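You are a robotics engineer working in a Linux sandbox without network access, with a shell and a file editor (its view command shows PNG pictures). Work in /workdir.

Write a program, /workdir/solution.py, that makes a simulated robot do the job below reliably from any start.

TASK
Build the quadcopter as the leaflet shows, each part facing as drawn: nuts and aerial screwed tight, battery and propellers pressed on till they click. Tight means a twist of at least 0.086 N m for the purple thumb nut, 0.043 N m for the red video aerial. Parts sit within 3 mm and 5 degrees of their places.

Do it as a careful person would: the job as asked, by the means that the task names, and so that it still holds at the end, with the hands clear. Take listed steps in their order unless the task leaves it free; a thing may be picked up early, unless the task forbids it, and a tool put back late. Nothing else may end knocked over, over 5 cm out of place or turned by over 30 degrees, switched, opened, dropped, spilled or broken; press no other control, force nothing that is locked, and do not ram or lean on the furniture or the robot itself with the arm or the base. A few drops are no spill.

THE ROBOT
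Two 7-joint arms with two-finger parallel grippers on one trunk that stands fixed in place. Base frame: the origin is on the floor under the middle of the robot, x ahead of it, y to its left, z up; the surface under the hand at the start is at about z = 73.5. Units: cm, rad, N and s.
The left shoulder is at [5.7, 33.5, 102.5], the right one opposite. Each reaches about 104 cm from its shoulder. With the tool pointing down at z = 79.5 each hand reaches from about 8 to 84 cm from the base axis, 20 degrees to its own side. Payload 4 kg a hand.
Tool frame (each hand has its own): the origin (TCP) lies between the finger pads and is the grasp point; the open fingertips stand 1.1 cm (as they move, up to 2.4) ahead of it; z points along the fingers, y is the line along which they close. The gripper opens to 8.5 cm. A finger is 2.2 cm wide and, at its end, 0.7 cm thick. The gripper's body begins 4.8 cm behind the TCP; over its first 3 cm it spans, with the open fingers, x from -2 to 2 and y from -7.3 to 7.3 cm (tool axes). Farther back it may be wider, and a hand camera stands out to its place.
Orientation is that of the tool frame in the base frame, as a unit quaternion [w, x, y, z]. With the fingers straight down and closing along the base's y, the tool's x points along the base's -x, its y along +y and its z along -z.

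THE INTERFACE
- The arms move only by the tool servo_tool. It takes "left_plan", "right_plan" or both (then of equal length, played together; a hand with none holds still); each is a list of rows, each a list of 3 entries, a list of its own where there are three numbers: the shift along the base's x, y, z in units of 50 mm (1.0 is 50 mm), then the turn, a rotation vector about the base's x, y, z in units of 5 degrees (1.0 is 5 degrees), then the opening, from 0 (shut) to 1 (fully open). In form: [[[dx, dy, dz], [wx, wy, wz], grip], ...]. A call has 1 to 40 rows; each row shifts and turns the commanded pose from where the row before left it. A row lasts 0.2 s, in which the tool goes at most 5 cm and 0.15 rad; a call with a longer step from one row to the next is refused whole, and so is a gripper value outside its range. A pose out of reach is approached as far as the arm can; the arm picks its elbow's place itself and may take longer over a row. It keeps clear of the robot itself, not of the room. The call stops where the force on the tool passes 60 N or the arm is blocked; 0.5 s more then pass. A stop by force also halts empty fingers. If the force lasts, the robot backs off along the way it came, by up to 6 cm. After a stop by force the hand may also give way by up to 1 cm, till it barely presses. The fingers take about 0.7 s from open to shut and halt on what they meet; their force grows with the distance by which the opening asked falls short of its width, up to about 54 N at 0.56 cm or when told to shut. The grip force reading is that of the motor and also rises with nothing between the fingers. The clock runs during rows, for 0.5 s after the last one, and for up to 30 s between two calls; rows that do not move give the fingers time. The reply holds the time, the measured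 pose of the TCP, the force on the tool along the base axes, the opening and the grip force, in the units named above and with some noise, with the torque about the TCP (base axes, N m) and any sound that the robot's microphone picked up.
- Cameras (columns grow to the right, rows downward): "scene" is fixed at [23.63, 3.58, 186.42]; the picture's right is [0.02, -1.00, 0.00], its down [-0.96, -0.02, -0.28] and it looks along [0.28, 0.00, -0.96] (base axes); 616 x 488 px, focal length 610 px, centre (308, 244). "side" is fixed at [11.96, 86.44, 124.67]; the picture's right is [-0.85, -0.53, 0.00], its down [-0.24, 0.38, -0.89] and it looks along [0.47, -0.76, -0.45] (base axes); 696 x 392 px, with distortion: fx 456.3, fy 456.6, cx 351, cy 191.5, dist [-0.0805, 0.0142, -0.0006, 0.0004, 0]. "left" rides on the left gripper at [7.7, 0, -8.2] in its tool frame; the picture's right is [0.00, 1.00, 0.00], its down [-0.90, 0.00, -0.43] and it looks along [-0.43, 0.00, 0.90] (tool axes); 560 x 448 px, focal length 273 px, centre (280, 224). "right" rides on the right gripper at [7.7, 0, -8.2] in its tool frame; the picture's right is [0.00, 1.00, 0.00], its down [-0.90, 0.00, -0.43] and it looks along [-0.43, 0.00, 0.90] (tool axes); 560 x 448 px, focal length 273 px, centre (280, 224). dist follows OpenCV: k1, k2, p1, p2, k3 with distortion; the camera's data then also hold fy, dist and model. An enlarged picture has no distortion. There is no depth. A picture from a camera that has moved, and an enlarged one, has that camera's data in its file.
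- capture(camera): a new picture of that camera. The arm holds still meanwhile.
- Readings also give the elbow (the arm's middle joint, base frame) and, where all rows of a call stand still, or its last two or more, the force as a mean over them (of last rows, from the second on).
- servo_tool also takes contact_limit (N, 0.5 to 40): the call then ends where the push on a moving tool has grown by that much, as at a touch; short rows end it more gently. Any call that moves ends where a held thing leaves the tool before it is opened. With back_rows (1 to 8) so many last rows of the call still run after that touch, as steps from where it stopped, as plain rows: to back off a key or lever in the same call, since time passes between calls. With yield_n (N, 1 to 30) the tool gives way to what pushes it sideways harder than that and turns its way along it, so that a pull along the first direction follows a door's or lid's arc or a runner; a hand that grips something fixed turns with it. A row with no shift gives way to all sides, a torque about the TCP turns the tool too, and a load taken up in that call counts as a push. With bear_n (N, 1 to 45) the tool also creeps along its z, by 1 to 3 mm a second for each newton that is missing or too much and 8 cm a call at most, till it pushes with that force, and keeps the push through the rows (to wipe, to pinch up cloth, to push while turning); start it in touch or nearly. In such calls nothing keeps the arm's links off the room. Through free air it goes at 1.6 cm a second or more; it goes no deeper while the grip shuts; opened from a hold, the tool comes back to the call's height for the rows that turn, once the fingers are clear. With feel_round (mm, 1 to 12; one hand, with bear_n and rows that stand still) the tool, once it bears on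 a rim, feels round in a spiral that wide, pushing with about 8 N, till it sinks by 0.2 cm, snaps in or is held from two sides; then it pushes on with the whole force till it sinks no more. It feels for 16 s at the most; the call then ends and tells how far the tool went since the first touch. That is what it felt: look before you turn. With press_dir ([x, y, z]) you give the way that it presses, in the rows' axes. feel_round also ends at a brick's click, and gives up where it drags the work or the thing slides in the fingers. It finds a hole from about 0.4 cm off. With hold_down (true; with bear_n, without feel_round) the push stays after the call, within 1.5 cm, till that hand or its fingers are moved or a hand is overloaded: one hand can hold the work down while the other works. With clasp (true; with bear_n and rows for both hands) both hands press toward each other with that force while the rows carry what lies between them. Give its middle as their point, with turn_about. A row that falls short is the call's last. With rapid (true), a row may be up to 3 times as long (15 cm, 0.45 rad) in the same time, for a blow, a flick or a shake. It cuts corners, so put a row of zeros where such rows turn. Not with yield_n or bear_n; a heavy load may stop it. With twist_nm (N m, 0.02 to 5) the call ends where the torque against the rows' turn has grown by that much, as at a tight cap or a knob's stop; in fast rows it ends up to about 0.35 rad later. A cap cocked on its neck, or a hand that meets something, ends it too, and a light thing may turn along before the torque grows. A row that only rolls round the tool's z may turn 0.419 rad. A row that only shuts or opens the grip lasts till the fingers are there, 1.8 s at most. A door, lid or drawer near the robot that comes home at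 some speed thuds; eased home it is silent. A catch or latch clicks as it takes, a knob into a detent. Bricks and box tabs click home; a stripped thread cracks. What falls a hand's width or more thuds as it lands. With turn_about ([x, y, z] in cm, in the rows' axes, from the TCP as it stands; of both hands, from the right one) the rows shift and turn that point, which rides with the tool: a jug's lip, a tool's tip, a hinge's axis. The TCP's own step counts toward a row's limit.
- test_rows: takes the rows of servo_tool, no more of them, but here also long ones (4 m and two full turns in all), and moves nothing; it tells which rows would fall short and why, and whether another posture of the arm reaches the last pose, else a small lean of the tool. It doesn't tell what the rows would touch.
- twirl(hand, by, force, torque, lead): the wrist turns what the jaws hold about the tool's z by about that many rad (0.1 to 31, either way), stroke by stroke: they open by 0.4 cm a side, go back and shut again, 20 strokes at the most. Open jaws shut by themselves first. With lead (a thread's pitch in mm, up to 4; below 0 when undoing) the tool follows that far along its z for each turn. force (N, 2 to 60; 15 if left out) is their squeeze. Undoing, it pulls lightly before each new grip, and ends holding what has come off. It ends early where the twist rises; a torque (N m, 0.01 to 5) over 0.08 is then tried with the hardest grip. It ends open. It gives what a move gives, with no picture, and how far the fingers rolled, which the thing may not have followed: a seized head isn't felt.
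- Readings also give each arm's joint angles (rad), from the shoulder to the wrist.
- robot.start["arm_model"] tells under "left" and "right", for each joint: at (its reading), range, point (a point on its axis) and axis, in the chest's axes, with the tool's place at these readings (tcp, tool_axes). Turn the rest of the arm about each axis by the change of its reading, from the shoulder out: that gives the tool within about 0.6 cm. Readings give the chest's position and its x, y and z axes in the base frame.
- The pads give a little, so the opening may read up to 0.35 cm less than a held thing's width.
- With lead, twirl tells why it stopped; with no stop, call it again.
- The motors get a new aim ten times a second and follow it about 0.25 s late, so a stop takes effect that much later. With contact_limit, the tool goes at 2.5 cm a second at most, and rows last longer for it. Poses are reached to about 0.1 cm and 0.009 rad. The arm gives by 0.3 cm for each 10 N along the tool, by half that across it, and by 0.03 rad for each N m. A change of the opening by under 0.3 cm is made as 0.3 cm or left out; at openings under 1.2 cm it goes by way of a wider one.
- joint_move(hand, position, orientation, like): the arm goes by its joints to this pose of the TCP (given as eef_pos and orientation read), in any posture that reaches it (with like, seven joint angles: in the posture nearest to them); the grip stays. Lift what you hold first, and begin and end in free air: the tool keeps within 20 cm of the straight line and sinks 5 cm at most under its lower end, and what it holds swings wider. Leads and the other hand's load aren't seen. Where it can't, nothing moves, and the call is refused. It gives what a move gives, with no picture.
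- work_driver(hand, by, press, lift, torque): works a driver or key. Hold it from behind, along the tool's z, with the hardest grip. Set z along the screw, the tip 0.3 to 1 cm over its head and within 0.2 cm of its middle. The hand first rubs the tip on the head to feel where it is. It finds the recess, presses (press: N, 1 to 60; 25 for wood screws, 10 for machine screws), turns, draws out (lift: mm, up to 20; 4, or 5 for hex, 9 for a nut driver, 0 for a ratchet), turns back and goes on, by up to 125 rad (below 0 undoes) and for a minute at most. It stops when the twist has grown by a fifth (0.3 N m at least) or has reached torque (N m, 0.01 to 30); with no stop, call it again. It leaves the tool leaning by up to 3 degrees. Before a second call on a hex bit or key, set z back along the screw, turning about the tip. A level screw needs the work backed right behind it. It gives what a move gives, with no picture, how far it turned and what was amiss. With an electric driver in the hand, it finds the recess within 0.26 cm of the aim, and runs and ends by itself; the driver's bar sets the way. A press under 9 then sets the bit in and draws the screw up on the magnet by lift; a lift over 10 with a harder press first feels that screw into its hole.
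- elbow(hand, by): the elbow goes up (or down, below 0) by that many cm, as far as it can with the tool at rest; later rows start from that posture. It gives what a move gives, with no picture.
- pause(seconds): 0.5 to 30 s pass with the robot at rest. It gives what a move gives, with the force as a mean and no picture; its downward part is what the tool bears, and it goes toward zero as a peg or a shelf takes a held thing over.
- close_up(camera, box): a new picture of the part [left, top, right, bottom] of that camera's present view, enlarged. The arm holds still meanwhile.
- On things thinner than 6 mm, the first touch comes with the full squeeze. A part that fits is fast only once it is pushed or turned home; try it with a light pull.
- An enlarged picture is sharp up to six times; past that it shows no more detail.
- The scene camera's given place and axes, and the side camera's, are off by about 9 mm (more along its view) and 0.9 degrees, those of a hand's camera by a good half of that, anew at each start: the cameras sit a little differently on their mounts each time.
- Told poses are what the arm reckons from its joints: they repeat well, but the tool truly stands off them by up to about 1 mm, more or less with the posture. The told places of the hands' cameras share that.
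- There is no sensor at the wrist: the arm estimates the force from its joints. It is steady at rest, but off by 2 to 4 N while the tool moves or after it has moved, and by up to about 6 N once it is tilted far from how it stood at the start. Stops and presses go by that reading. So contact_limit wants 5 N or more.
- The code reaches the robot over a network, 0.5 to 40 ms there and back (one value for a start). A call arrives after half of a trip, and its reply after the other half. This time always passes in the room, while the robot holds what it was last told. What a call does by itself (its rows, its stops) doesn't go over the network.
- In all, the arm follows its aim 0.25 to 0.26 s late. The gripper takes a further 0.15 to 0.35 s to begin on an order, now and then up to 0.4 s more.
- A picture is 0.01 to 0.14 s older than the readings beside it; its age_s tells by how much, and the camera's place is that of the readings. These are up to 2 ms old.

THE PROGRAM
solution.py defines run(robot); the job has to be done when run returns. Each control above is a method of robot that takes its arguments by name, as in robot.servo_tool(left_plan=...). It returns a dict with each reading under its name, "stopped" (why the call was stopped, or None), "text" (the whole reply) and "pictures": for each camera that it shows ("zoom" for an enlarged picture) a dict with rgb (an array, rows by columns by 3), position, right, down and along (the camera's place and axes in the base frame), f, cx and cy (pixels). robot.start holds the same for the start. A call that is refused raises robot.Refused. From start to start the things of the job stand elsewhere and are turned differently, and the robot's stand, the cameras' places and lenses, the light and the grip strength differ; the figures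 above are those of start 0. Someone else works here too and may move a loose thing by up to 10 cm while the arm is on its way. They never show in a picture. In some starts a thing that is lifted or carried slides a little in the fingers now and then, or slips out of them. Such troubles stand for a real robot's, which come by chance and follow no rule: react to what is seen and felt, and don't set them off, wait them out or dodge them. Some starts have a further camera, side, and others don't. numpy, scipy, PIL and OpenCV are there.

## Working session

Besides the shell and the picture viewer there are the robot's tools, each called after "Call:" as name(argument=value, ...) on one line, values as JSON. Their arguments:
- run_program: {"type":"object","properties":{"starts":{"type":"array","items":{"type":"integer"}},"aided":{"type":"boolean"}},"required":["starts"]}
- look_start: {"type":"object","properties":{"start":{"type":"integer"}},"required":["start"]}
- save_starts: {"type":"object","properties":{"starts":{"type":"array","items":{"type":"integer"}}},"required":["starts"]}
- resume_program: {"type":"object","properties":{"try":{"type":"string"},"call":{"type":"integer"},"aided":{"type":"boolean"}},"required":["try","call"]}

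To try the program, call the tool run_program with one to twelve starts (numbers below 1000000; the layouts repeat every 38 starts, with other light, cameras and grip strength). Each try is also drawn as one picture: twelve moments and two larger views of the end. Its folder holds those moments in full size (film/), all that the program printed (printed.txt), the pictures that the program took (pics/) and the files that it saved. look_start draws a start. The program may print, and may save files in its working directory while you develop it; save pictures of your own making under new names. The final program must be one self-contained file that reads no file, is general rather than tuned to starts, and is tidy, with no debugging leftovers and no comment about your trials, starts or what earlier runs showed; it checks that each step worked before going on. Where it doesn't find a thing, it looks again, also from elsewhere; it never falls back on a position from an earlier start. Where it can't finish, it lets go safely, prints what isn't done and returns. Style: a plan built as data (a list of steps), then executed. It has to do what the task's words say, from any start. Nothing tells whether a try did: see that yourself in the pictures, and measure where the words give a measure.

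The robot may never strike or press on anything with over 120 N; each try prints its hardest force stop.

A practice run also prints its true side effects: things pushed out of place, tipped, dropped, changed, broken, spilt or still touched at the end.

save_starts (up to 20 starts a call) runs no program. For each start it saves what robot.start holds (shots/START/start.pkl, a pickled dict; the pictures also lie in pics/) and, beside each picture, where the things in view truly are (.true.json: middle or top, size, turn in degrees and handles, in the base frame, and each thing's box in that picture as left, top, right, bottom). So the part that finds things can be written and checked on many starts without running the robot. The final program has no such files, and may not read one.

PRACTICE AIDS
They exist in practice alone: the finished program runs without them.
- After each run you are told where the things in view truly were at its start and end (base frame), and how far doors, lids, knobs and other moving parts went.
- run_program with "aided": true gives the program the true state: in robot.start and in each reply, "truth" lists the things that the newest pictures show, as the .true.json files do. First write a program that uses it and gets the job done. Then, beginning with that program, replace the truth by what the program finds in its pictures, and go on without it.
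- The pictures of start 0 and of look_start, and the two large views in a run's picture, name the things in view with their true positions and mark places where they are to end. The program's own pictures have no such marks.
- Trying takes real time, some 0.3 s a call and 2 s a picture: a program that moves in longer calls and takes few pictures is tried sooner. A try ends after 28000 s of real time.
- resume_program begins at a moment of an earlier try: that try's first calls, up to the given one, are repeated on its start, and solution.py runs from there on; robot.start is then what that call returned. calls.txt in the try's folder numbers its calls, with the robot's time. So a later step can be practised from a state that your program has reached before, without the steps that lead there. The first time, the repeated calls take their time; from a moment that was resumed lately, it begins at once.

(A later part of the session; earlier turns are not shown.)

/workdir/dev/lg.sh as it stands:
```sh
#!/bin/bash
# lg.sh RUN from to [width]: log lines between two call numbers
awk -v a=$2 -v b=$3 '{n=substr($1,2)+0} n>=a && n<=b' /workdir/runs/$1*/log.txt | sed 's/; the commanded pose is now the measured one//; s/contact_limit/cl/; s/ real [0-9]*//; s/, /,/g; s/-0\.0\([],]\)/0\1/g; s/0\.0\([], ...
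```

Call:
run_program(starts=[1,4,5,6,7,8,9,10,12,15,19,22], aided=true)

```text
start 1: the program ran to its end; ended at 788 s after 515 calls; force stops 0; side effects: none; picture: runs/025_start1/film.png
truly, at the start (base frame, cm): drone bottom plate middle [56.3, -1.7, 76.2], turned 3.0 degrees; blue motor driver board middle [56.0, 15.3, 74.1], turned -79.0 degrees; purple flight controller middle [76.0, 9.5, 74.1], turned -152.0 degrees; small drone camera middle [46.7, -1.1, 74.8], turned 156.0 degrees; drone top plate middle [50.1, 48.9, 74.1], turned 22.0 degrees; red motor arm middle [40.8, 20.7, 76.0], turned -52.0 degrees; red motor arm middle [51.6, 26.9, 76.0], turned 86.0 degrees; white motor arm middle [70.0, 3.1, 76.0], turned 180.0 degrees; white motor arm middle [61.4, 29.3, 76.0], turned -63.0 degrees; purple thumb nut middle [71.2, 40.3, 74.4], turned -115.0 degrees; purple thumb nut middle [71.2, 15.7, 74.4], turned -130.0 degrees; purple thumb nut middle [39.3, 40.7, 74.4], turned -10.0 degrees; purple thumb nut middle [44.1, 35.8, 74.4], turned 18.0 degrees; red video aerial middle [79.2, -3.9, 74.3], turned -8.0 degrees; grey flight battery middle [76.5, -15.1, 75.0], turned 38.0 degrees; yellow propeller middle [45.9, -19.0, 74.6], turned -66.0 degrees
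truly, at the end (base frame, cm): drone bottom plate middle [54.2, -1.9, 76.2], turned 17.0 degrees; blue motor driver board middle [54.0, -1.0, 75.0], turned 17.0 degrees; purple flight controller middle [54.2, -1.8, 76.0], turned 17.0 degrees; small drone camera middle [56.3, -8.4, 75.7], turned 17.0 degrees; drone top plate middle [54.2, -1.9, 78.1], turned 17.0 degrees; red motor arm middle [62.1, -6.1, 76.0], turned -30.0 degrees; red motor arm middle [49.9, -9.7, 76.0], turned -118.0 degrees; white motor arm middle [46.2, 2.4, 76.0], turned 153.0 degrees; white motor arm middle [58.3, 6.3, 76.0], turned 64.0 degrees; purple thumb nut middle [51.9, -6.0, 79.0], turned 114.0 degrees; purple thumb nut middle [49.9, 0.5, 79.0], turned 110.0 degrees; purple thumb nut middle [56.4, 2.5, 79.0], turned -132.0 degrees; purple thumb nut middle [58.4, -4.0, 79.0], turned -92.0 degrees; red video aerial middle [52.3, 4.4, 81.7], turned 2.0 degrees; grey flight battery middle [54.2, -1.7, 79.3], turned 17.0 degrees; yellow propeller middle [47.5, -14.1, 78.8], turned -118.0 degrees
The quadcopter is built.

start 4: the program ran to its end; ended at 897 s after 578 calls; force stops 0; side effects: none; picture: runs/025_start4/film.png
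truly, at the start (base frame, cm): drone bottom plate middle [51.0, -0.6, 76.2], turned -94.0 degrees; blue motor driver board middle [37.7, -2.3, 74.1], turned 116.0 degrees; purple flight controller middle [68.4, 6.2, 74.1], turned -75.0 degrees; small drone camera middle [35.3, -11.7, 74.8], turned -87.0 degrees; drone top plate middle [43.6, 42.6, 74.1], turned 3.0 degrees; red motor arm middle [33.9, 12.1, 76.0], turned -71.0 degrees; red motor arm middle [52.8, 28.2, 76.0], turned 86.0 degrees; white motor arm middle [44.0, 17.6, 76.0], turned 118.0 degrees; white motor arm middle [32.0, 40.7, 76.0], turned -103.0 degrees; purple thumb nut middle [57.2, 44.4, 74.4], turned -94.0 degrees; purple thumb nut middle [56.8, 37.5, 74.4], turned -55.0 degrees; purple thumb nut middle [62.2, 38.1, 74.4], turned -31.0 degrees; purple thumb nut middle [60.7, 32.7, 74.4], turned -128.0 degrees; red video aerial middle [59.7, 15.6, 74.3], turned 112.0 degrees; grey flight battery middle [47.7, -13.7, 75.0], turned 49.0 degrees; yellow propeller middle [40.9, -25.5, 74.6], turned 88.0 degrees
truly, at the end (base frame, cm): drone bottom plate middle [51.0, -0.6, 76.2], turned -94.0 degrees; blue motor driver board middle [37.7, -2.3, 74.1], turned 116.0 degrees; purple flight controller middle [68.4, 6.2, 74.1], turned -75.0 degrees; small drone camera middle [35.3, -11.7, 74.8], turned -87.0 degrees; drone top plate middle [43.6, 42.6, 74.1], turned 3.0 degrees; red motor arm middle [33.9, 12.1, 76.0], turned -71.0 degrees; red motor arm middle [52.8, 28.2, 76.0], turned 86.0 degrees; white motor arm middle [44.0, 17.6, 76.0], turned 118.0 degrees; white motor arm middle [32.0, 40.7, 76.0], turned -103.0 degrees; purple thumb nut middle [57.2, 44.4, 74.4], turned -94.0 degrees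; purple thumb nut middle [56.8, 37.5, 74.4], turned -55.0 degrees; purple thumb nut middle [62.2, 38.1, 74.4], turned -31.0 degrees; purple thumb nut middle [60.7, 32.7, 74.4], turned -128.0 degrees; red video aerial middle [59.7, 15.6, 74.3], turned 112.0 degrees; grey flight battery middle [47.7, -13.7, 75.0], turned 49.0 degrees; yellow propeller middle [40.9, -25.5, 74.6], turned 88.0 degrees
Not done: mounting the driver board, mounting the flight controller, mounting the camera, mounting the front left arm, mounting the front right arm, mounting the rear left arm, mounting the rear right arm, mounting the top plate, mounting the front left nut, mounting the front right nut, mounting the rear left nut, mounting the rear right nut, mounting the aerial, mounting the battery, mounting the front left propeller, mounting the front right propeller, mounting the rear left propeller, mounting the rear right propeller

start 5: the program ran to its end; ended at 728 s after 471 calls; force stops 0; side effects: none; picture: runs/025_start5/film.png
truly, at the start (base frame, cm): drone bottom plate middle [49.9, -13.8, 76.2], turned 14.0 degrees; blue motor driver board middle [60.6, 9.2, 74.1], turned -14.0 degrees; purple flight controller middle [40.4, 16.3, 74.1], turned 49.0 degrees; small drone camera middle [36.6, -20.8, 74.8], turned 6.0 degrees; drone top plate middle [47.6, 37.9, 74.1], turned -53.0 degrees; red motor arm middle [37.5, 3.1, 76.0], turned 5.0 degrees; red motor arm middle [70.9, 7.6, 76.0], turned 179.0 degrees; white motor arm middle [51.0, 3.8, 76.0], turned -25.0 degrees; white motor arm middle [66.7, -4.7, 76.0], turned 95.0 degrees; purple thumb nut middle [64.0, 24.5, 74.4], turned 168.0 degrees; purple thumb nut middle [66.8, -13.4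, 74.4], turned -42.0 degrees; purple thumb nut middle [45.6, 19.8, 74.4], turned -169.0 degrees; purple thumb nut middle [52.0, 12.3, 74.4], turned -157.0 degrees; red video aerial middle [32.7, 15.1, 74.3], turned -46.0 degrees; grey flight battery middle [68.0, -32.8, 75.0], turned 19.0 degrees; yellow propeller middle [41.0, -32.7, 74.6], turned -55.0 degrees
truly, at the end (base frame, cm): drone bottom plate middle [48.2, -9.8, 76.2], turned 0.0 degrees; blue motor driver board middle [48.2, -8.9, 75.0], turned 0.0 degrees; purple flight controller middle [48.2, -9.7, 76.0], turned 0.0 degrees; small drone camera middle [48.2, -16.7, 75.7], turned 0.0 degrees; drone top plate middle [48.2, -9.8, 78.1], turned 0.0 degrees; red motor arm middle [54.5, -16.1, 76.0], turned -46.0 degrees; red motor arm middle [41.8, -16.1, 76.0], turned -136.0 degrees; white motor arm middle [54.6, -3.3, 76.0], turned 44.0 degrees; white motor arm middle [41.7, -3.3, 76.0], turned 135.0 degrees; purple thumb nut middle [44.8, -6.3, 79.0], turned 56.0 degrees; purple thumb nut middle [51.6, -13.1, 79.0], turned -148.0 degrees; purple thumb nut middle [44.8, -13.1, 79.0], turned 82.0 degrees; purple thumb nut middle [51.6, -6.3, 79.0], turned 105.0 degrees; red video aerial middle [48.2, -3.3, 81.7], turned 155.0 degrees; grey flight battery middle [48.2, -9.7, 79.3], turned 0.0 degrees; yellow propeller middle [57.5, -2.5, 78.8], turned -76.0 degrees
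The quadcopter is built.

start 6: the program ran to its end; ended at 842 s after 550 calls; force stops 0; side effects: none; picture: runs/025_start6/film.png
truly, at the start (base frame, cm): drone bottom plate middle [59.1, 11.1, 76.2], turned -87.0 degrees; blue motor driver board middle [40.4, 13.7, 74.1], turned -75.0 degrees; purple flight controller middle [49.7, -1.3, 74.1], turned -135.0 degrees; small drone camera middle [39.5, 5.7, 74.8], turned 31.0 degrees; drone top plate middle [53.1, 54.3, 74.1], turned -84.0 degrees; red motor arm middle [36.3, 27.1, 76.0], turned -87.0 degrees; red motor arm middle [42.5, 31.8, 76.0], turned -76.0 degrees; white motor arm middle [57.4, 31.2, 76.0], turned 148.0 degrees; white motor arm middle [57.3, 23.0, 76.0], turned -2.0 degrees; purple thumb nut middle [41.3, 40.6, 74.4], turned 7.0 degrees; purple thumb nut middle [81.1, 41.6, 74.4], turned -90.0 degrees; purple thumb nut middle [78.2, 36.4, 74.4], turned -4.0 degrees; purple thumb nut middle [75.5, 39.8, 74.4], turned 0.0 degrees; red video aerial middle [80.1, 32.4, 74.3], turned 46.0 degrees; grey flight battery middle [68.8, -15.2, 75.0], turned -55.0 degrees; yellow propeller middle [38.6, -15.4, 74.6], turned -155.0 degrees
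truly, at the end (base frame, cm): drone bottom plate middle [33.6, 61.8, 76.2], turned -135.0 degrees; blue motor driver board middle [40.4, 13.7, 74.1], turned -75.0 degrees; purple flight controller middle [62.1, -5.9, 74.1], turned -135.0 degrees; small drone camera middle [39.5, 5.7, 74.8], turned 31.0 degrees; drone top plate middle [53.1, 54.3, 74.1], turned -84.0 degrees; red motor arm middle [36.3, 27.1, 76.0], turned -87.0 degrees; red motor arm middle [42.5, 31.8, 76.0], turned -76.0 degrees; white motor arm middle [57.4, 31.2, 76.0], turned 148.0 degrees; white motor arm middle [57.3, 23.0, 76.0], turned -2.0 degrees; purple thumb nut middle [41.3, 40.6, 74.4], turned 7.0 degrees; purple thumb nut middle [81.1, 41.6, 74.4], turned -90.0 degrees; purple thumb nut middle [78.2, 36.4, 74.4], turned -4.0 degrees; purple thumb nut middle [75.5, 39.8, 74.4], turned 0.0 degrees; red video aerial middle [80.1, 32.4, 74.3], turned 46.0 degrees; grey flight battery middle [68.8, -15.2, 75.0], turned -55.0 degrees; yellow propeller middle [38.6, -15.4, 74.6], turned -155.0 degrees
BUG 159 TypeError("'NoneType' object is not subscriptable")
BUG 224 TypeError("'NoneType' object is not subscriptable")
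BUG 289 TypeError("'NoneType' object is not subscriptable")
BUG 354 TypeError("'NoneType' object is not subscriptable")
BUG 419 TypeError("'NoneType' object is not subscriptable")
BUG 484 TypeError("'NoneType' object is not subscriptable")
BUG 549 TypeError("'NoneType' object is not subscriptable")
Not done: clearing a place to build, mounting the driver board, mounting the flight controller, mounting the camera, mounting the front left arm, mounting the front right arm, mounting the rear left arm, mounting the rear right arm, mounting the top plate, mounting the front left nut, mounting the front right nut, mounting the rear left nut, mounting the rear right nut, mounting the aerial, mounting the battery, mounting the front left propeller, mounting the front right propeller, mounting the rear left propeller, mounting the rear right propeller

start 7: the program ran to its end; ended at 1107 s after 723 calls; force stops 0; side effects: none; picture: runs/025_start7/film.png
truly, at the start (base frame, cm): drone bottom plate middle [55.1, 4.1, 76.2], turned -87.0 degrees; blue motor driver board middle [45.1, 16.6, 74.1], turned -120.0 degrees; purple flight controller middle [70.1, 6.5, 74.1], turned 44.0 degrees; small drone camera middle [39.5, 25.7, 74.8], turned -97.0 degrees; drone top plate middle [43.0, 51.4, 74.1], turned 176.0 degrees; red motor arm middle [54.7, 51.0, 76.0], turned 67.0 degrees; red motor arm middle [67.2, 17.8, 76.0], turned 96.0 degrees; white motor arm middle [41.6, 35.9, 76.0], turned -127.0 degrees; white motor arm middle [83.0, 24.9, 76.0], turned 140.0 degrees; purple thumb nut middle [57.5, 30.6, 74.4], turned -59.0 degrees; purple thumb nut middle [67.4, 52.5, 74.4], turned 127.0 degrees; purple thumb nut middle [49.0, 30.8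, 74.4], turned 59.0 degrees; purple thumb nut middle [69.5, 44.2, 74.4], turned 113.0 degrees; red video aerial middle [57.3, 18.7, 74.3], turned -142.0 degrees; grey flight battery middle [63.5, -24.6, 75.0], turned -62.0 degrees; yellow propeller middle [39.9, -13.9, 74.6], turned 162.0 degrees
truly, at the end (base frame, cm): drone bottom plate middle [50.3, 2.1, 76.2], turned -72.0 degrees; blue motor driver board middle [51.3, 2.3, 75.0], turned -72.0 degrees; purple flight controller middle [50.5, 2.1, 76.0], turned -72.0 degrees; small drone camera middle [43.8, 0.0, 75.7], turned -73.0 degrees; drone top plate middle [50.3, 2.1, 78.1], turned -72.0 degrees; red motor arm middle [42.4, 6.2, 76.0], turned 153.0 degrees; red motor arm middle [46.2, -5.9, 76.0], turned -119.0 degrees; white motor arm middle [58.4, -2.2, 76.0], turned -30.0 degrees; white motor arm middle [54.6, 10.2, 76.0], turned 63.0 degrees; purple thumb nut middle [48.3, -2.1, 79.0], turned -171.0 degrees; purple thumb nut middle [54.7, -0.1, 79.0], turned -1.0 degrees; purple thumb nut middle [46.2, 4.3, 79.0], turned -58.0 degrees; purple thumb nut middle [52.7, 6.4, 79.0], turned -7.0 degrees; red video aerial middle [56.6, 4.1, 81.7], turned 150.0 degrees; grey flight battery middle [50.5, 2.1, 79.3], turned -72.0 degrees; yellow propeller middle [37.9, 8.5, 78.8], turned 154.0 degrees
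The quadcopter is built.

start 8: the program ran to its end; ended at 533 s after 291 calls; force stops 0; side effects: none; picture: runs/025_start8/film.png
truly, at the start (base frame, cm): drone bottom plate middle [55.9, 1.7, 76.2], turned 1.0 degrees; blue motor driver board middle [40.6, 4.4, 74.1], turned 106.0 degrees; purple flight controller middle [36.9, -3.5, 74.1], turned -131.0 degrees; small drone camera middle [67.9, -3.7, 74.8], turned 40.0 degrees; drone top plate middle [46.0, 48.5, 74.1], turned -143.0 degrees; red motor arm middle [35.1, 19.6, 76.0], turned -86.0 degrees; red motor arm middle [51.9, 22.3, 76.0], turned 88.0 degrees; white motor arm middle [42.8, 24.3, 76.0], turned 94.0 degrees; white motor arm middle [59.8, 33.5, 76.0], turned 4.0 degrees; purple thumb nut middle [69.2, 15.4, 74.4], turned -72.0 degrees; purple thumb nut middle [54.4, 14.4, 74.4], turned 73.0 degrees; purple thumb nut middle [62.3, 12.6, 74.4], turned 112.0 degrees; purple thumb nut middle [47.5, 29.1, 74.4], turned 37.0 degrees; red video aerial middle [59.4, 19.5, 74.3], turned 128.0 degrees; grey flight battery middle [73.6, -29.7, 75.0], turned -26.0 degrees; yellow propeller middle [35.5, -21.2, 74.6], turned 122.0 degrees
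truly, at the end (base frame, cm): drone bottom plate middle [55.9, 1.7, 76.2], turned 1.0 degrees; blue motor driver board middle [40.6, 4.4, 74.1], turned 106.0 degrees; purple flight controller middle [36.9, -3.5, 74.1], turned -131.0 degrees; small drone camera middle [67.9, -3.7, 74.8], turned 40.0 degrees; drone top plate middle [46.0, 48.5, 74.1], turned -143.0 degrees; red motor arm middle [35.1, 19.6, 76.0], turned -86.0 degrees; red motor arm middle [51.9, 22.3, 76.0], turned 88.0 degrees; white motor arm middle [42.8, 24.3, 76.0], turned 94.0 degrees; white motor arm middle [59.8, 33.5, 76.0], turned 4.0 degrees; purple thumb nut middle [69.2, 15.4, 74.4], turned -72.0 degrees; purple thumb nut middle [54.4, 14.4, 74.4], turned 73.0 degrees; purple thumb nut middle [62.3, 12.6, 74.4], turned 112.0 degrees; purple thumb nut middle [47.5, 29.1, 74.4], turned 37.0 degrees; red video aerial middle [59.4, 19.5, 74.3], turned 128.0 degrees; grey flight battery middle [73.6, -29.7, 75.0], turned -26.0 degrees; yellow propeller middle [35.5, -21.2, 74.6], turned 122.0 degrees
Not done: clearing a place to build, mounting the driver board, mounting the flight controller, mounting the camera, mounting the front left arm, mounting the front right arm, mounting the rear left arm, mounting the rear right arm, mounting the top plate, mounting the front left nut, mounting the front right nut, mounting the rear left nut, mounting the rear right nut, mounting the aerial, mounting the battery, mounting the front left propeller, mounting the front right propeller, mounting the rear left propeller, mounting the rear right propeller

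start 9: the program ran to its end; ended at 1148 s after 708 calls; force stops 0; side effects: none; picture: runs/025_start9/film.png
truly, at the start (base frame, cm): drone bottom plate middle [46.1, -6.7, 76.2], turned 92.0 degrees; blue motor driver board middle [57.3, 12.3, 74.1], turned -93.0 degrees; purple flight controller middle [52.6, -17.5, 74.1], turned -55.0 degrees; small drone camera middle [69.2, -18.4, 74.8], turned 170.0 degrees; drone top plate middle [39.4, 44.3, 74.1], turned 12.0 degrees; red motor arm middle [80.1, 26.6, 76.0], turned 60.0 degrees; red motor arm middle [65.5, 10.1, 76.0], turned 103.0 degrees; white motor arm middle [60.1, 22.4, 76.0], turned -90.0 degrees; white motor arm middle [40.5, 19.8, 76.0], turned -121.0 degrees; purple thumb nut middle [54.5, 25.0, 74.4], turned 77.0 degrees; purple thumb nut middle [59.7, 45.6, 74.4], turned -110.0 degrees; purple thumb nut middle [61.9, 33.7, 74.4], turned -124.0 degrees; purple thumb nut middle [51.3, 16.0, 74.4], turned 161.0 degrees; red video aerial middle [49.9, 3.4, 74.3], turned -52.0 degrees; grey flight battery middle [62.5, -10.5, 75.0], turned 32.0 degrees; yellow propeller middle [41.3, -32.5, 74.6], turned -57.0 degrees
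truly, at the end (base frame, cm): drone bottom plate middle [61.4, 2.1, 76.2], turned 3.0 degrees; blue motor driver board middle [61.4, 3.1, 75.0], turned 3.0 degrees; purple flight controller middle [61.5, 2.3, 76.0], turned 3.0 degrees; small drone camera middle [61.8, -4.7, 75.7], turned 3.0 degrees; drone top plate middle [61.4, 2.1, 78.1], turned 3.0 degrees; red motor arm middle [55.4, -4.5, 76.0], turned -130.0 degrees; red motor arm middle [68.2, -3.7, 76.0], turned -40.0 degrees; white motor arm middle [54.8, 8.4, 76.0], turned 137.0 degrees; white motor arm middle [67.5, 9.0, 76.0], turned 48.0 degrees; purple thumb nut middle [58.2, -1.3, 79.0], turned -25.0 degrees; purple thumb nut middle [65.0, -1.0, 79.0], turned 138.0 degrees; purple thumb nut middle [60.2, 11.1, 74.6], turned -149.0 degrees; purple thumb nut middle [64.7, 5.8, 79.0], turned -34.0 degrees; red video aerial middle [46.0, 12.1, 77.1], turned -72.0 degrees; grey flight battery middle [62.5, -10.5, 75.1], turned 32.0 degrees; yellow propeller middle [41.3, -32.5, 74.6], turned -57.0 degrees
solution.py:812: RuntimeWarning: invalid value encountered in arccos
  return stretch[..., 0], np.degrees(np.arccos(z)), np.degrees(np.arctan2(y, x))
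Not done: mounting the rear right nut, mounting the aerial, mounting the battery, mounting the front left propeller, mounting the front right propeller, mounting the rear left propeller, mounting the rear right propeller

start 10: the program ran to its end; ended at 721 s after 465 calls; force stops 0; side effects: none; picture: runs/025_start10/film.png
truly, at the start (base frame, cm): drone bottom plate middle [55.3, 5.1, 76.2], turned 179.0 degrees; blue motor driver board middle [43.1, -0.7, 74.1], turned -16.0 degrees; purple flight controller middle [35.7, 2.3, 74.1], turned 160.0 degrees; small drone camera middle [40.8, -7.5, 74.8], turned -157.0 degrees; drone top plate middle [46.7, 40.9, 74.1], turned -93.0 degrees; red motor arm middle [41.1, 17.0, 76.0], turned -149.0 degrees; red motor arm middle [60.0, 42.1, 76.0], turned -110.0 degrees; white motor arm middle [69.2, 6.6, 76.0], turned -72.0 degrees; white motor arm middle [58.1, 28.9, 76.0], turned -128.0 degrees; purple thumb nut middle [68.1, 47.3, 74.4], turned -126.0 degrees; purple thumb nut middle [60.0, 17.4, 74.4], turned 116.0 degrees; purple thumb nut middle [44.0, 56.7, 74.4], turned 87.0 degrees; purple thumb nut middle [80.9, 34.6, 74.4], turned -107.0 degrees; red video aerial middle [35.5, 38.0, 74.3], turned 3.0 degrees; grey flight battery middle [72.4, -7.6, 75.0], turned -162.0 degrees; yellow propeller middle [42.8, -23.8, 74.6], turned -90.0 degrees
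truly, at the end (base frame, cm): drone bottom plate middle [48.3, 4.4, 76.2], turned -165.0 degrees; blue motor driver board middle [48.6, 3.5, 75.0], turned -165.0 degrees; purple flight controller middle [48.4, 4.3, 76.0], turned -165.0 degrees; small drone camera middle [46.6, 11.1, 75.7], turned -165.0 degrees; drone top plate middle [48.3, 4.4, 78.1], turned -165.0 degrees; red motor arm middle [40.5, 8.9, 76.0], turned 149.0 degrees; red motor arm middle [53.0, 12.0, 76.0], turned 58.0 degrees; white motor arm middle [56.1, -0.4, 76.0], turned -33.0 degrees; white motor arm middle [43.7, -3.5, 76.0], turned -122.0 degrees; purple thumb nut middle [45.9, 0.1, 79.0], turned 112.0 degrees; purple thumb nut middle [44.2, 6.7, 79.0], turned -10.0 degrees; purple thumb nut middle [50.8, 8.4, 79.0], turned -12.0 degrees; purple thumb nut middle [52.5, 1.8, 79.0], turned 144.0 degrees; red video aerial middle [50.0, -1.9, 81.7], turned -173.0 degrees; grey flight battery middle [48.4, 4.3, 79.3], turned -165.0 degrees; yellow propeller middle [55.6, 13.6, 78.8], turned -62.0 degrees
The quadcopter is built.

start 12: the program ran to its end; ended at 731 s after 464 calls; force stops 0; side effects: none; picture: runs/025_start12/film.png
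truly, at the start (base frame, cm): drone bottom plate middle [54.3, -10.0, 76.2], turned -90.0 degrees; blue motor driver board middle [41.4, -1.7, 74.1], turned 172.0 degrees; purple flight controller middle [69.5, -17.2, 74.1], turned -39.0 degrees; small drone camera middle [62.4, -34.8, 74.8], turned 140.0 degrees; drone top plate middle [41.7, 33.7, 74.1], turned 154.0 degrees; red motor arm middle [38.1, 14.7, 76.0], turned 88.0 degrees; red motor arm middle [68.4, 0.1, 76.0], turned 9.0 degrees; white motor arm middle [46.9, 17.3, 76.0], turned -4.0 degrees; white motor arm middle [56.4, 3.9, 76.0], turned -94.0 degrees; purple thumb nut middle [46.5, 3.2, 74.4], turned 5.0 degrees; purple thumb nut middle [31.2, 13.4, 74.4], turned 135.0 degrees; purple thumb nut middle [64.7, 32.1, 74.4], turned -151.0 degrees; purple thumb nut middle [51.7, 10.7, 74.4], turned 91.0 degrees; red video aerial middle [35.1, -2.3, 74.3], turned 85.0 degrees; grey flight battery middle [53.1, -53.6, 75.0], turned -174.0 degrees; yellow propeller middle [41.5, -27.8, 74.6], turned 42.0 degrees
truly, at the end (base frame, cm): drone bottom plate middle [54.3, -4.1, 76.2], turned -90.0 degrees; blue motor driver board middle [55.3, -4.1, 75.0], turned -90.0 degrees; purple flight controller middle [54.5, -4.2, 76.0], turned -90.0 degrees; small drone camera middle [47.4, -4.2, 75.7], turned -90.0 degrees; drone top plate middle [54.3, -4.1, 78.1], turned -90.0 degrees; red motor arm middle [47.9, -10.5, 76.0], turned -137.0 degrees; red motor arm middle [48.0, 2.2, 76.0], turned 137.0 degrees; white motor arm middle [60.8, -10.6, 76.0], turned -46.0 degrees; white motor arm middle [60.8, 2.3, 76.0], turned 45.0 degrees; purple thumb nut middle [57.8, -7.5, 79.0], turned -112.0 degrees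; purple thumb nut middle [51.1, -0.7, 79.0], turned 5.0 degrees; purple thumb nut middle [51.0, -7.5, 79.0], turned 101.0 degrees; purple thumb nut middle [57.8, -0.7, 79.0], turned -32.0 degrees; red video aerial middle [60.8, -4.1, 81.7], turned 41.0 degrees; grey flight battery middle [54.4, -4.1, 79.3], turned -90.0 degrees; yellow propeller middle [63.6, -11.6, 78.8], turned 73.0 degrees
The quadcopter is built.

start 15: the program ran to its end; ended at 1240 s after 852 calls; force stops 0; side effects: none; picture: runs/025_start15/film.png
truly, at the start (base frame, cm): drone bottom plate middle [69.1, 9.1, 76.2], turned -96.0 degrees; blue motor driver board middle [55.6, 8.6, 74.1], turned 149.0 degrees; purple flight controller middle [45.2, 2.9, 74.1], turned 91.0 degrees; small drone camera middle [65.3, -13.2, 74.8], turned 94.0 degrees; drone top plate middle [52.6, 41.1, 74.1], turned 153.0 degrees; red motor arm middle [60.4, 26.7, 76.0], turned -25.0 degrees; red motor arm middle [75.0, 51.6, 76.0], turned 34.0 degrees; white motor arm middle [55.2, -6.5, 76.0], turned -15.0 degrees; white motor arm middle [79.9, 35.0, 76.0], turned -161.0 degrees; purple thumb nut middle [47.7, 13.9, 74.4], turned -55.0 degrees; purple thumb nut middle [55.6, 1.0, 74.4], turned 144.0 degrees; purple thumb nut middle [62.4, 19.8, 74.4], turned -146.0 degrees; purple thumb nut middle [69.2, 18.6, 74.4], turned 48.0 degrees; red video aerial middle [86.9, 30.6, 74.3], turned 0.0 degrees; grey flight battery middle [76.5, -6.2, 75.0], turned 115.0 degrees; yellow propeller middle [53.0, -27.1, 74.6], turned -135.0 degrees
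truly, at the end (base frame, cm): drone bottom plate middle [60.2, -25.9, 76.2], turned -98.0 degrees; blue motor driver board middle [61.2, -26.0, 75.0], turned -98.0 degrees; purple flight controller middle [60.4, -25.9, 76.0], turned -98.0 degrees; small drone camera middle [53.4, -25.0, 75.7], turned -98.0 degrees; drone top plate middle [60.2, -25.9, 78.1], turned -98.0 degrees; red motor arm middle [53.1, -31.3, 76.0], turned -144.0 degrees; red motor arm middle [54.8, -18.8, 76.0], turned 129.0 degrees; white motor arm middle [65.9, -33.1, 76.0], turned -52.0 degrees; white motor arm middle [67.5, -20.4, 76.0], turned 39.0 degrees; purple thumb nut middle [57.5, -22.1, 79.0], turned -160.0 degrees; purple thumb nut middle [56.6, -28.8, 79.0], turned 26.0 degrees; purple thumb nut middle [64.2, -23.0, 79.0], turned 108.0 degrees; purple thumb nut middle [63.3, -29.7, 79.0], turned -48.0 degrees; red video aerial middle [66.7, -26.8, 81.7], turned 0.0 degrees; grey flight battery middle [60.4, -25.9, 79.3], turned -98.0 degrees; yellow propeller middle [66.4, -36.1, 78.8], turned -173.0 degrees
The quadcopter is built.

start 19: the program ran to its end; ended at 989 s after 623 calls; force stops 0; side effects: none; picture: runs/025_start19/film.png
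truly, at the start (base frame, cm): drone bottom plate middle [69.4, 5.0, 76.2], turned -90.0 degrees; blue motor driver board middle [70.1, -14.8, 74.1], turned 37.0 degrees; purple flight controller middle [55.0, 2.6, 74.1], turned -76.0 degrees; small drone camera middle [69.6, -7.4, 74.8], turned 10.0 degrees; drone top plate middle [71.1, 51.5, 74.1], turned -21.0 degrees; red motor arm middle [61.7, 30.1, 76.0], turned -91.0 degrees; red motor arm middle [84.2, 19.9, 76.0], turned -164.0 degrees; white motor arm middle [55.2, 44.0, 76.0], turned 23.0 degrees; white motor arm middle [68.5, 18.1, 76.0], turned -142.0 degrees; purple thumb nut middle [56.5, 56.0, 74.4], turned 38.0 degrees; purple thumb nut middle [57.2, 26.3, 74.4], turned 63.0 degrees; purple thumb nut middle [76.5, 39.8, 74.4], turned -52.0 degrees; purple thumb nut middle [83.7, 42.5, 74.4], turned 150.0 degrees; red video aerial middle [67.8, 30.8, 74.3], turned -135.0 degrees; grey flight battery middle [53.0, -5.7, 75.0], turned -123.0 degrees; yellow propeller middle [56.6, -17.4, 74.6], turned -65.0 degrees
truly, at the end (base frame, cm): drone bottom plate middle [62.0, 24.2, 76.2], turned -90.0 degrees; blue motor driver board middle [63.0, 24.3, 75.0], turned -90.0 degrees; purple flight controller middle [62.1, 24.3, 76.0], turned -90.0 degrees; small drone camera middle [55.2, 24.2, 75.7], turned -89.0 degrees; drone top plate middle [62.0, 24.2, 78.1], turned -90.0 degrees; red motor arm middle [55.8, 17.8, 76.0], turned -135.0 degrees; red motor arm middle [55.6, 30.5, 76.0], turned 137.0 degrees; white motor arm middle [68.5, 17.9, 76.0], turned -45.0 degrees; white motor arm middle [68.5, 30.7, 76.0], turned 46.0 degrees; purple thumb nut middle [58.7, 27.6, 79.0], turned -69.0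 degrees; purple thumb nut middle [58.8, 20.8, 79.0], turned -59.0 degrees; purple thumb nut middle [65.6, 20.9, 79.0], turned -163.0 degrees; purple thumb nut middle [65.5, 27.7, 79.0], turned 86.0 degrees; red video aerial middle [68.6, 24.3, 81.7], turned 156.0 degrees; grey flight battery middle [62.2, 24.2, 79.3], turned -89.0 degrees; yellow propeller middle [52.7, 31.4, 78.8], turned -103.0 degrees
The quadcopter is built.

start 22: the program ran to its end; ended at 1234 s after 778 calls; force stops 0; side effects: none; picture: runs/025_start22/film.png
truly, at the start (base frame, cm): drone bottom plate middle [67.9, -15.4, 76.2], turned 10.0 degrees; blue motor driver board middle [51.5, 5.3, 74.1], turned 80.0 degrees; purple flight controller middle [55.7, -26.0, 74.1], turned -7.0 degrees; small drone camera middle [80.4, -1.7, 74.8], turned -83.0 degrees; drone top plate middle [92.6, 20.7, 74.1], turned 115.0 degrees; red motor arm middle [48.3, 12.7, 76.0], turned -23.0 degrees; red motor arm middle [61.6, 16.7, 76.0], turned 85.0 degrees; white motor arm middle [63.7, 3.7, 76.0], turned -1.0 degrees; white motor arm middle [70.6, 14.9, 76.0], turned 89.0 degrees; purple thumb nut middle [55.2, -8.9, 74.4], turned 125.0 degrees; purple thumb nut middle [56.4, 16.1, 74.4], turned 163.0 degrees; purple thumb nut middle [73.0, 4.3, 74.4], turned 68.0 degrees; purple thumb nut middle [55.0, -13.5, 74.4], turned 122.0 degrees; red video aerial middle [82.6, -13.8, 74.3], turned 4.0 degrees; grey flight battery middle [70.3, -36.9, 75.0], turned 118.0 degrees; yellow propeller middle [44.8, -26.1, 74.6], turned -93.0 degrees
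truly, at the end (base frame, cm): drone bottom plate middle [60.1, -26.1, 76.2], turned 26.0 degrees; blue motor driver board middle [59.7, -25.2, 75.0], turned 25.0 degrees; purple flight controller middle [60.1, -25.9, 76.0], turned 26.0 degrees; small drone camera middle [63.2, -32.3, 75.7], turned 26.0 degrees; drone top plate middle [60.1, -26.1, 78.1], turned 26.0 degrees; red motor arm middle [68.6, -28.9, 76.0], turned -19.0 degrees; red motor arm middle [57.0, -34.5, 76.0], turned -112.0 degrees; white motor arm middle [63.0, -17.4, 76.0], turned 71.0 degrees; white motor arm middle [51.5, -23.0, 76.0], turned 162.0 degrees; purple thumb nut middle [58.5, -30.5, 79.0], turned 12.0 degrees; purple thumb nut middle [61.7, -21.4, 79.0], turned 30.0 degrees; purple thumb nut middle [55.5, -24.4, 79.0], turned -44.0 degrees; purple thumb nut middle [64.6, -27.5, 79.0], turned 1.0 degrees; red video aerial middle [57.3, -20.2, 81.7], turned 139.0 degrees; grey flight battery middle [60.1, -26.0, 79.3], turned 26.0 degrees; yellow propeller middle [55.1, -39.1, 78.8], turned -112.0 degrees
Not done: mounting the rear left propeller, mounting the rear right propeller
```

```bash
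cd /workdir; for s in 1 4 5 6 7 8 9 10 12 15 19 22; do echo "== $s $(grep real runs/025_start$s/log.txt | tail -1 | grep -o 'real.*')"; grep -E "TROUBLE|TRUTH" runs/025_start$s/log.txt | cut -c1-130 | head -14; done
```

```text
== 1 real 1013
== 4 real 805
[93] TROUBLE the left hand fell short of its pose
[162] TROUBLE the left hand fell short of its pose
[231] TROUBLE the left hand fell short of its pose
[300] TROUBLE the left hand fell short of its pose
[369] TROUBLE the left hand fell short of its pose
[438] TROUBLE the left hand fell short of its pose
[507] TROUBLE the left hand fell short of its pose
[576] TROUBLE the left hand fell short of its pose
== 5 real 935
[127] TROUBLE the camera is not where it was
[130] TRUTH drone bottom plate [48.1, -10.2, 76.2] yaw -1.0 tilt 0 foot 73.5
[130] TRUTH small drone camera [46.6, -37.5, 74.8] yaw 6.0 tilt 0 foot 73.5
== 6 real 755
[93] TROUBLE the bottom plate slipped out of the fingers
[96] TRUTH drone bottom plate [39.9, 52.3, 105.0] yaw -154.0 tilt 2 foot 102.0
[96] TRUTH purple flight controller [62.1, -5.9, 74.1] yaw -135.0 tilt 0 foot 73.5
[159] TROUBLE 'NoneType' object is not subscriptable
[161] TRUTH drone bottom plate [33.6, 61.8, 76.2] yaw -135.0 tilt 0 foot 73.5
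[224] TROUBLE 'NoneType' object is not subscriptable
[289] TROUBLE 'NoneType' object is not subscriptable
[354] TROUBLE 'NoneType' object is not subscriptable
[419] TROUBLE 'NoneType' object is not subscriptable
[484] TROUBLE 'NoneType' object is not subscriptable
[549] TROUBLE 'NoneType' object is not subscriptable
== 7 real 1211
[125] TROUBLE the fingers did not get hold of the camera
[128] TRUTH drone bottom plate [49.8, 2.0, 76.2] yaw -72.0 tilt 0 foot 73.5
[128] TRUTH yellow propeller [45.4, -26.8, 74.6] yaw 165.0 tilt 0 foot 73.5
[161] TROUBLE the fingers did not get hold of the camera
[198] TROUBLE the fingers did not get hold of the camera
[235] TROUBLE the fingers did not get hold of the camera
[272] TROUBLE the fingers did not get hold of the camera
[309] TROUBLE the fingers did not get hold of the camera
[664] TROUBLE the drone is not where it was
[673] TRUTH drone bottom plate [50.3, 2.0, 76.2] yaw -72.0 tilt 0 foot 73.5
[673] TRUTH red motor arm [42.4, 6.2, 76.0] yaw 152.0 tilt 0 foot 73.5
[673] TRUTH red motor arm [46.2, -6.0, 76.0] yaw -119.0 tilt 0 foot 73.5
[673] TRUTH white motor arm [58.4, -2.2, 76.0] yaw -30.0 tilt 0 foot 73.5
[673] TRUTH white motor arm [54.5, 10.1, 76.0] yaw 64.0 tilt 0 foot 73.5
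== 8 real 423
[72] TROUBLE the left hand fell short of its pose
[103] TROUBLE the left hand fell short of its pose
[134] TROUBLE the left hand fell short of its pose
[165] TROUBLE the left hand fell short of its pose
[196] TROUBLE the left hand fell short of its pose
[227] TROUBLE the left hand fell short of its pose
[258] TROUBLE the left hand fell short of its pose
[289] TROUBLE the left hand fell short of its pose
== 9 real 1258
[190] TROUBLE the white arm slipped out of the fingers
[193] TRUTH red motor arm [52.6, -13.0, 76.0] yaw -44.0 tilt 0 foot 73.5
[193] TRUTH red motor arm [52.2, -0.2, 76.0] yaw 47.0 tilt 0 foot 73.5
[193] TRUTH white motor arm [60.0, 22.7, 76.0] yaw -87.0 tilt 0 foot 73.5
[193] TRUTH white motor arm [39.4, -0.6, 76.0] yaw 137.0 tilt 0 foot 73.5
[193] TRUTH red video aerial [48.1, 7.8, 77.1] yaw 45.0 tilt 0 foot 73.5
[242] TROUBLE the drone is not where it was
[251] TRUTH drone bottom plate [59.0, 32.2, 77.2] yaw 142.0 tilt 7 foot 73.5
[251] TRUTH blue motor driver board [58.4, 31.5, 75.9] yaw 142.0 tilt 7 foot 74.9
[251] TRUTH purple flight controller [58.9, 32.0, 76.9] yaw 142.0 tilt 7 foot 76.0
[251] TRUTH small drone camera [63.2, 37.6, 77.5] yaw 142.0 tilt 7 foot 76.0
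[251] TRUTH red motor arm [67.9, 33.1, 77.6] yaw 5.0 tilt 6 foot 74.7
[251] TRUTH red motor arm [57.6, 41.0, 77.7] yaw 100.0 tilt 6 foot 74.8
[251] TRUTH white motor arm [59.9, 23.1, 76.5] yaw -85.0 tilt 9 foot 73.3
== 10 real 904
== 12 real 945
== 15 real 1349
[494] TROUBLE the top plate is not where it was
[497] TRUTH drone bottom plate [59.9, -25.9, 76.2] yaw -96.0 tilt 0 foot 73.5
[497] TRUTH drone top plate [48.7, 32.5, 74.2] yaw 152.0 tilt 0 foot 73.5
[497] TRUTH red motor arm [53.0, -31.6, 76.0] yaw -142.0 tilt 0 foot 73.5
[497] TRUTH red motor arm [54.3, -19.0, 76.0] yaw 129.0 tilt 0 foot 73.5
[497] TRUTH white motor arm [65.7, -33.0, 76.0] yaw -51.0 tilt 0 foot 73.5
[497] TRUTH white motor arm [67.1, -20.2, 76.0] yaw 40.0 tilt 0 foot 73.5
[497] TRUTH yellow propeller [65.3, 33.4, 74.6] yaw -135.0 tilt 0 foot 73.5
== 19 real 1154
[102] TROUBLE the thumb nut is not where it was
[105] TRUTH red motor arm [65.9, -46.0, 76.0] yaw -89.0 tilt 0 foot 73.5
[105] TRUTH white motor arm [65.9, -23.9, 76.0] yaw -120.0 tilt 0 foot 73.5
[105] TRUTH purple thumb nut [65.1, 28.5, 74.4] yaw 58.0 tilt 0 foot 73.5
[105] TRUTH red video aerial [52.0, 8.0, 74.3] yaw -68.0 tilt 88 foot 73.1
== 22 real 1277
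[262] TROUBLE the fingers did not get hold of the top plate
[265] TRUTH drone bottom plate [60.2, -26.1, 76.2] yaw 26.0 tilt 0 foot 73.5
[265] TRUTH drone top plate [94.5, 29.9, 74.2] yaw 124.0 tilt 0 foot 73.5
[265] TRUTH red motor arm [68.7, -28.9, 76.0] yaw -18.0 tilt 0 foot 73.5
[265] TRUTH red motor arm [57.1, -34.5, 76.0] yaw -109.0 tilt 0 foot 73.5
[265] TRUTH white motor arm [63.0, -17.4, 76.0] yaw 72.0 tilt 0 foot 73.5
[265] TRUTH white motor arm [51.6, -23.0, 76.0] yaw 161.0 tilt 0 foot 73.5
[265] TRUTH yellow propeller [64.8, -54.2, 74.6] yaw -90.0 tilt 0 foot 73.5
[548] TROUBLE the yellow propeller slipped out of the fingers
[580] TROUBLE the yellow propeller is not where it was
[612] TROUBLE the yellow propeller is not where it was
[648] TROUBLE the fingers did not get hold of the yellow propeller
[682] TROUBLE the fingers did not get hold of the yellow propeller
[716] TROUBLE the fingers did not get hold of the yellow propeller
```

```bash
cd /workdir; dev/lg.sh 025_start8 53 72 230 | grep -v fit#; echo; dev/lg.sh 025_start4 88 93 230 | grep -v fit#; python3 - <<'EOF'
import pickle
for s in range(28):
    st=pickle.load(open(f'/workdir/shots/{s}/start.pkl','rb')); print(s,[round(a,1) for a in st['left_joint angles']],[round(a,1) for a in st['right_joint angles']]) if s in (0,1,4,8,9,12) else None
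print(st['arm_model']['left']['range'],st['arm_model']['right']['range'])
EOF
```

```text
[53] WORLD leaflet[87.1,6.3,-8.2] bottom plate[55.8,1.8,-89.6] top plate[45.9,48.5,126.0] yellow propeller[59.6,-47.0,41.9] yellow propeller[37.7,-22.5,2.2] blue propeller[38.0,-36.7,-2.1] blue propeller[56.3,-12.6,37.1] battery[7
[53] STATE survey 
[53] > prepare_site
[53] > move_aside blue propeller[56.3,-12.6,74.6]
[53] > take blue propeller[56.3,-12.6,74.6] right lean0/0 open2.9 cost0.01
[54] l 27  t108 p[37.93,54.0,105.54] e[-5.25,26.8,-1.01] w8.51 F[0.6,0.2,0]
[55] r 26  t115 p[55.16,-13.41,81.17] e[-0.03,0.07,-0.13] w3.87 F[-1.4,-1.1,0]
[57] r 2  t116 p[54.96,-13.48,79.24] e[-0.04,0.06,-0.09] w2.88 F[-0.7,-1.8,-0.9]
[58] r 1 {'cl': 8} t118 p[54.95,-13.49,76.68] e[-0.06,0.04,-0.11] w2.88 F[-0.9,-1.3,-1.7]
[59] r 1  t120 p[54.96,-13.49,76.69] e[-0.05,0.04,-0.1] w1.41 F[-1.0,-0.6,-1.0]
[61] r 1  t120 p[54.96,-13.52,78.29] e[-0.04,0.03,-0.02] w1.41 F[-1.0,-1.3,-0.8]
[61] < take 1.0
[61] > set_down right 
[62] r 6  t123 p[54.72,-24.68,77.82] e[0,0.13,-0.07] w1.41 F[-0.3,-0.2,-0.6]
[64] r 1  t124 p[54.69,-24.73,77.48] e[-0.01,0.16,-0.05] w1.41 F[-0.3,0.2,-2.1]
[64] > lower right  
[65] r 1  t125 p[54.69,-24.73,77.49] e[-0.01,0.18,-0.04] w1.41 F[-0.7,-0.3,-1.7]
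[66] r 10 {'cl': 6} t127 p[54.74,-24.76,76.74] e[0,0,0] w1.41 F[-1.4,-1.8,-0.5] stopped in row 7 (right hand): the force on the tool changed by as much as was asked; the commanded pose now lies on the row's line,as far along as th
[66] < lower 0.078
[67] r 1  t128 p[54.74,-24.76,76.73] e[0,0,-0.01] w2.11 F[-1.1,-1.8,-0.9]
[68] r 3  t129 p[54.74,-24.81,81.23] e[-0.03,-0.07,-0.01] w2.11 F[-1.4,0,-1.3]
[69] > take bottom plate[55.8,1.8,76.4] left lean0/0 open8.1 cost0.01
[70] r 26  t135 p[37.88,-54.07,105.52] e[-0.15,-0.14,0.01] w2.11 F[1.1,0.3,-1.9]
[71] l 27  t141 p[54.86,4.75,82.79] e[-6.16,29.61,1.82] w8.51 F[-1.1,-1.7,1.5] left hand out of reach,approached as far as the arm can: row 25 (row 25: joint 1 at its end (1 is at the shoulder); short by 0.8 cm and 0.035 rad)
[72] l 2  t142 p[54.86,4.77,82.67] e[-7.09,32.46,4.53] w8.51 F[0.3,-1.9,1.2] left hand out of reach,approached as far as the arm can: row 1 (row 1: joint 1 at its end (1 is at the shoulder); short by 2.0 cm and 0.07 rad)
[72] TROUBLE the left hand fell short of its pose
[72] > let_go left

[88] r 11  t146 p[56.0,-11.96,111.91] e[-1.46,0.22,0.05] w8.51 F[-1.7,1.3,1.3]
[90] WORLD leaflet[83.0,-4.3,0] bottom plate[51.0,-0.7,176.1] top plate[43.6,42.6,-87.1] yellow propeller[40.9,-25.5,87.4] yellow propeller[67.2,-40.8,90.7] blue propeller[37.0,-40,110.1] blue propeller[62.2,-20.7,10.2] battery[47
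[90] STATE survey 
[90] > prepare_site
[90] STATE prepare_site 
[90] > mount driver board
[90] > take driver board[37.8,-2.3,74.1] left lean0/0 open5.4 cost0.29
[91] r 16  t155 p[38.05,-54.04,105.6] e[-1.41,0.19,0.15] w8.51 F[-1.1,0.5,-0.3]
[92] l 20  t160 p[38.64,4.37,83.39] e[-26.01,43.27,4.34] w6.45 F[-0.4,1.6,-0.8] left hand out of reach,approached as far as the arm can: row 18 (row 18: joint 1 at its end (1 is at the shoulder); short by 3.5 cm and 0.07 rad)
[93] l 2  t161 p[38.63,4.37,83.39] e[-25.95,49.59,7.2] w6.45 F[-0.4,0.3,-0.8] left hand out of reach,approached as far as the arm can: row 1 (row 1: joint 1 at its end (1 is at the shoulder); short by 3.3 cm and 0.07 rad)
[93] TROUBLE the left hand fell short of its pose
[93] > let_go left
0 [-0.5, 0.6, -1.0, 1.5, 0.5, 1.4, 2.6] [-0.1, 0.3, -0.8, 1.5, 0.2, 1.4, 2.5]
1 [0.5, 0.6, 1.2, 1.6, -0.6, 1.3, -2.4] [0.1, 0.6, -0.7, 1.2, 0.4, 1.4, 2.4]
4 [2.0, -0.6, 1.4, 1.6, 0.6, 1.6, 2.5] [0.2, 0.6, -0.4, 1.2, 0.3, 1.3, 2.5]
8 [2.3, -0.8, 1.4, 1.7, 0.8, 1.6, 2.2] [0.1, 0.6, -0.6, 1.2, 0.3, 1.4, 2.5]
9 [-0.2, 0.5, -0.8, 1.3, 0.3, 1.4, 2.6] [-0.0, 0.4, -0.7, 1.5, 0.2, 1.4, 2.5]
12 [-0.1, 0.5, -0.6, 1.3, 0.3, 1.4, 2.6] [-0.7, 0.6, -1.4, 1.5, 0.6, 1.6, 2.4]
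[[-3.05433, 3.05433], [-2.19911, 2.19911], [-3.05433, 3.05433], [0.03491, 2.53073], [-3.05433, 3.05433], [-2.04204, 2.04204], [-3.05433, 3.05433]] [[-3.05433, 3.05433], [-2.19911, 2.19911], [-3.05433, 3.05433], [0.03491, 2.53073], [-3.05433, 3.05433], [-2.04204, 2.04204], [-3.05433, 3.05433]]
```

```bash
cd /workdir; dev/lg.sh 025_start6 85 99 230; echo; dev/lg.sh 025_start7 118 125 230;  python3 dev/show.py 025_start6 88 92
```

```text
[85] r 21  t162 p[37.89,-54.07,105.63] e[-0.14,-0.06,0.11] w4.55 F[1.7,1.6,1.3]
[86] l 18  t166 p[58.92,11.22,80] e[0.06,0.02,0.02] w8.53 F[-1.5,-1.6,0.1]
[87]   fit#87 spot bottom plate score 0.69 n1054 d[0.22,0.06,0] rot[0,0,0.1]
[88] l 2  t168 p[59.28,11.27,78.03] e[0.13,0.06,0.08] w8.11 F[-1.5,-1.7,1.3]
[89] l 1 {'cl': 8} t169 p[59.19,11.23,75.42] e[0.11,0.06,0.03] w8.11 F[-0.9,0.3,-0.5]
[90] l 1  t171 p[59.15,11.22,75.43] e[0.07,0.05,0.04] w6.6 F[-1.2,0.1,0.2]
[91]   fit#91 measure_grasp bottom plate score 0.68 n856 d[0,-0.01,0] rot[0.1,0.2,0]
[92] l 1  t172 p[59.24,11.2,77.0] e[0.13,0.01,0.11] w6.6 F[-1.3,-1.6,-1.6]
[92] < take 1.0
[92] > set_down left 
[93] l 7  t174 p[50.25,0.47,76.62] e[0,0,0] w5.59 F[-0.2,-1.4,-1.0] stopped in row 6 (left hand): the held thing left the tool
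[93] TROUBLE the bottom plate slipped out of the fingers
[93] > let_go left
[94] l 8  t176 p[50.22,0.5,91.48] e[-0.03,0.03,-0.02] w5.59 F[-0.1,-1.3,-1.0]
[94] > let_go right
[95] l 19  t180 p[37.96,54.08,105.43] e[-0.07,0.11,-0.09] w5.56 F[-1.6,-0.9,-0.6]
[95] > let_go left
[95] > let_go right
[96] TRUTH drone bottom plate [39.9,52.3,105.0] yaw -154.0 tilt 2 foot 102.0
[96] TRUTH purple flight controller [62.1,-5.9,74.1] yaw -135.0 tilt 0 foot 73.5
[96] > review
[97] l 27  t187 p[55.02,56.07,111.85] e[-0.05,0.18,-0.24] w8.53 F[-0.7,-0.5,0.2] heard: thud

[118] l 23  t206 p[40.22,25.46,81.44] e[-0.05,-0.02,0.07] w4.88 F[0.8,0,-0.1]
[119]   fit#119 spot camera score 0.85 n481 d[-0.1,0.03,0.01] rot[0,0,0]
[120] l 2  t207 p[40.2,25.48,79.33] e[-0.01,-0.04,-0.02] w3.86 F[-0.1,0.6,1.0]
[121] l 1 {'cl': 8} t208 p[40.16,25.56,76.98] e[-0.01,0.01,0.03] w3.86 F[-0.6,0,0.6]
[122] l 1  t210 p[40.17,25.59,77.01] e[0,0.04,0.06] w2.42 F[-0.6,0.2,0.6]
[123]   fit#123 measure_grasp camera score 0.44 n378 d[0.06,0.04,0.02] rot[0,0.1,-1.2]
[123]   fit#123 measure_grasp camera score 0.45 n378 d[0.06,0.05,0.02] rot[0,0.1,-7.1]
[123]   fit#123 measure_grasp camera score 0.45 n378 d[0.06,0.04,0.02] rot[0,0.1,4.8]
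[123]   fit#123 measure_grasp camera score 0.44 n378 d[0.06,0.05,0.02] rot[0,0.1,-12.9]
[123]   fit#123 measure_grasp camera score 0.43 n378 d[0.06,0.04,0.02] rot[0,0.1,10.8]
[123]   fit#123 measure_grasp camera score 0.31 n383 d[0.05,-0.01,0.02] rot[0,-0.1,-17.8]
[123]   fit#123 measure_grasp camera score 0.30 n450 d[-0.02,-0.12,-0.01] rot[0,0,11.4]
[123]   fit#123 measure_grasp camera score 0.08 n404 d[0.02,-0.08,0] rot[0,0,-9.2]
[123]   fit#123 measure_grasp camera score 0.08 n408 d[0.15,0.24,0] rot[0,0,9.3]
[124] l 1  t211 p[40.17,25.56,76.97] e[0,0.04,0.06] w3.86 F[-0.6,0,0.2]
[125] l 2  t212 p[40.21,25.45,81.96] e[0.05,-0.01,0.09] w3.86 F[0.4,-0.3,0.6]
[125] TROUBLE the fingers did not get hold of the camera
[125] > let_go leftTraceback (most recent call last):
  File "/workdir/dev/show.py", line 23, in <module>
    n=int(a.rstrip('r')); v=getview(d,n); im=cv2.resize((255*(v.rgb/255.)**0.8).astype(np.uint8),None,fx=1,fy=1)
                            ~~~~~~~^^^^^
  File "/workdir/dev/show.py", line 8, in getview
    m=pickle.load(open(f'{d}/v/{n}.pkl','rb')); T=m['told']
                  ~~~~^^^^^^^^^^^^^^^^^^^^^^^
FileNotFoundError: [Errno 2] No such file or directory: '/workdir/runs/025_start6/v/88.pkl'
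```

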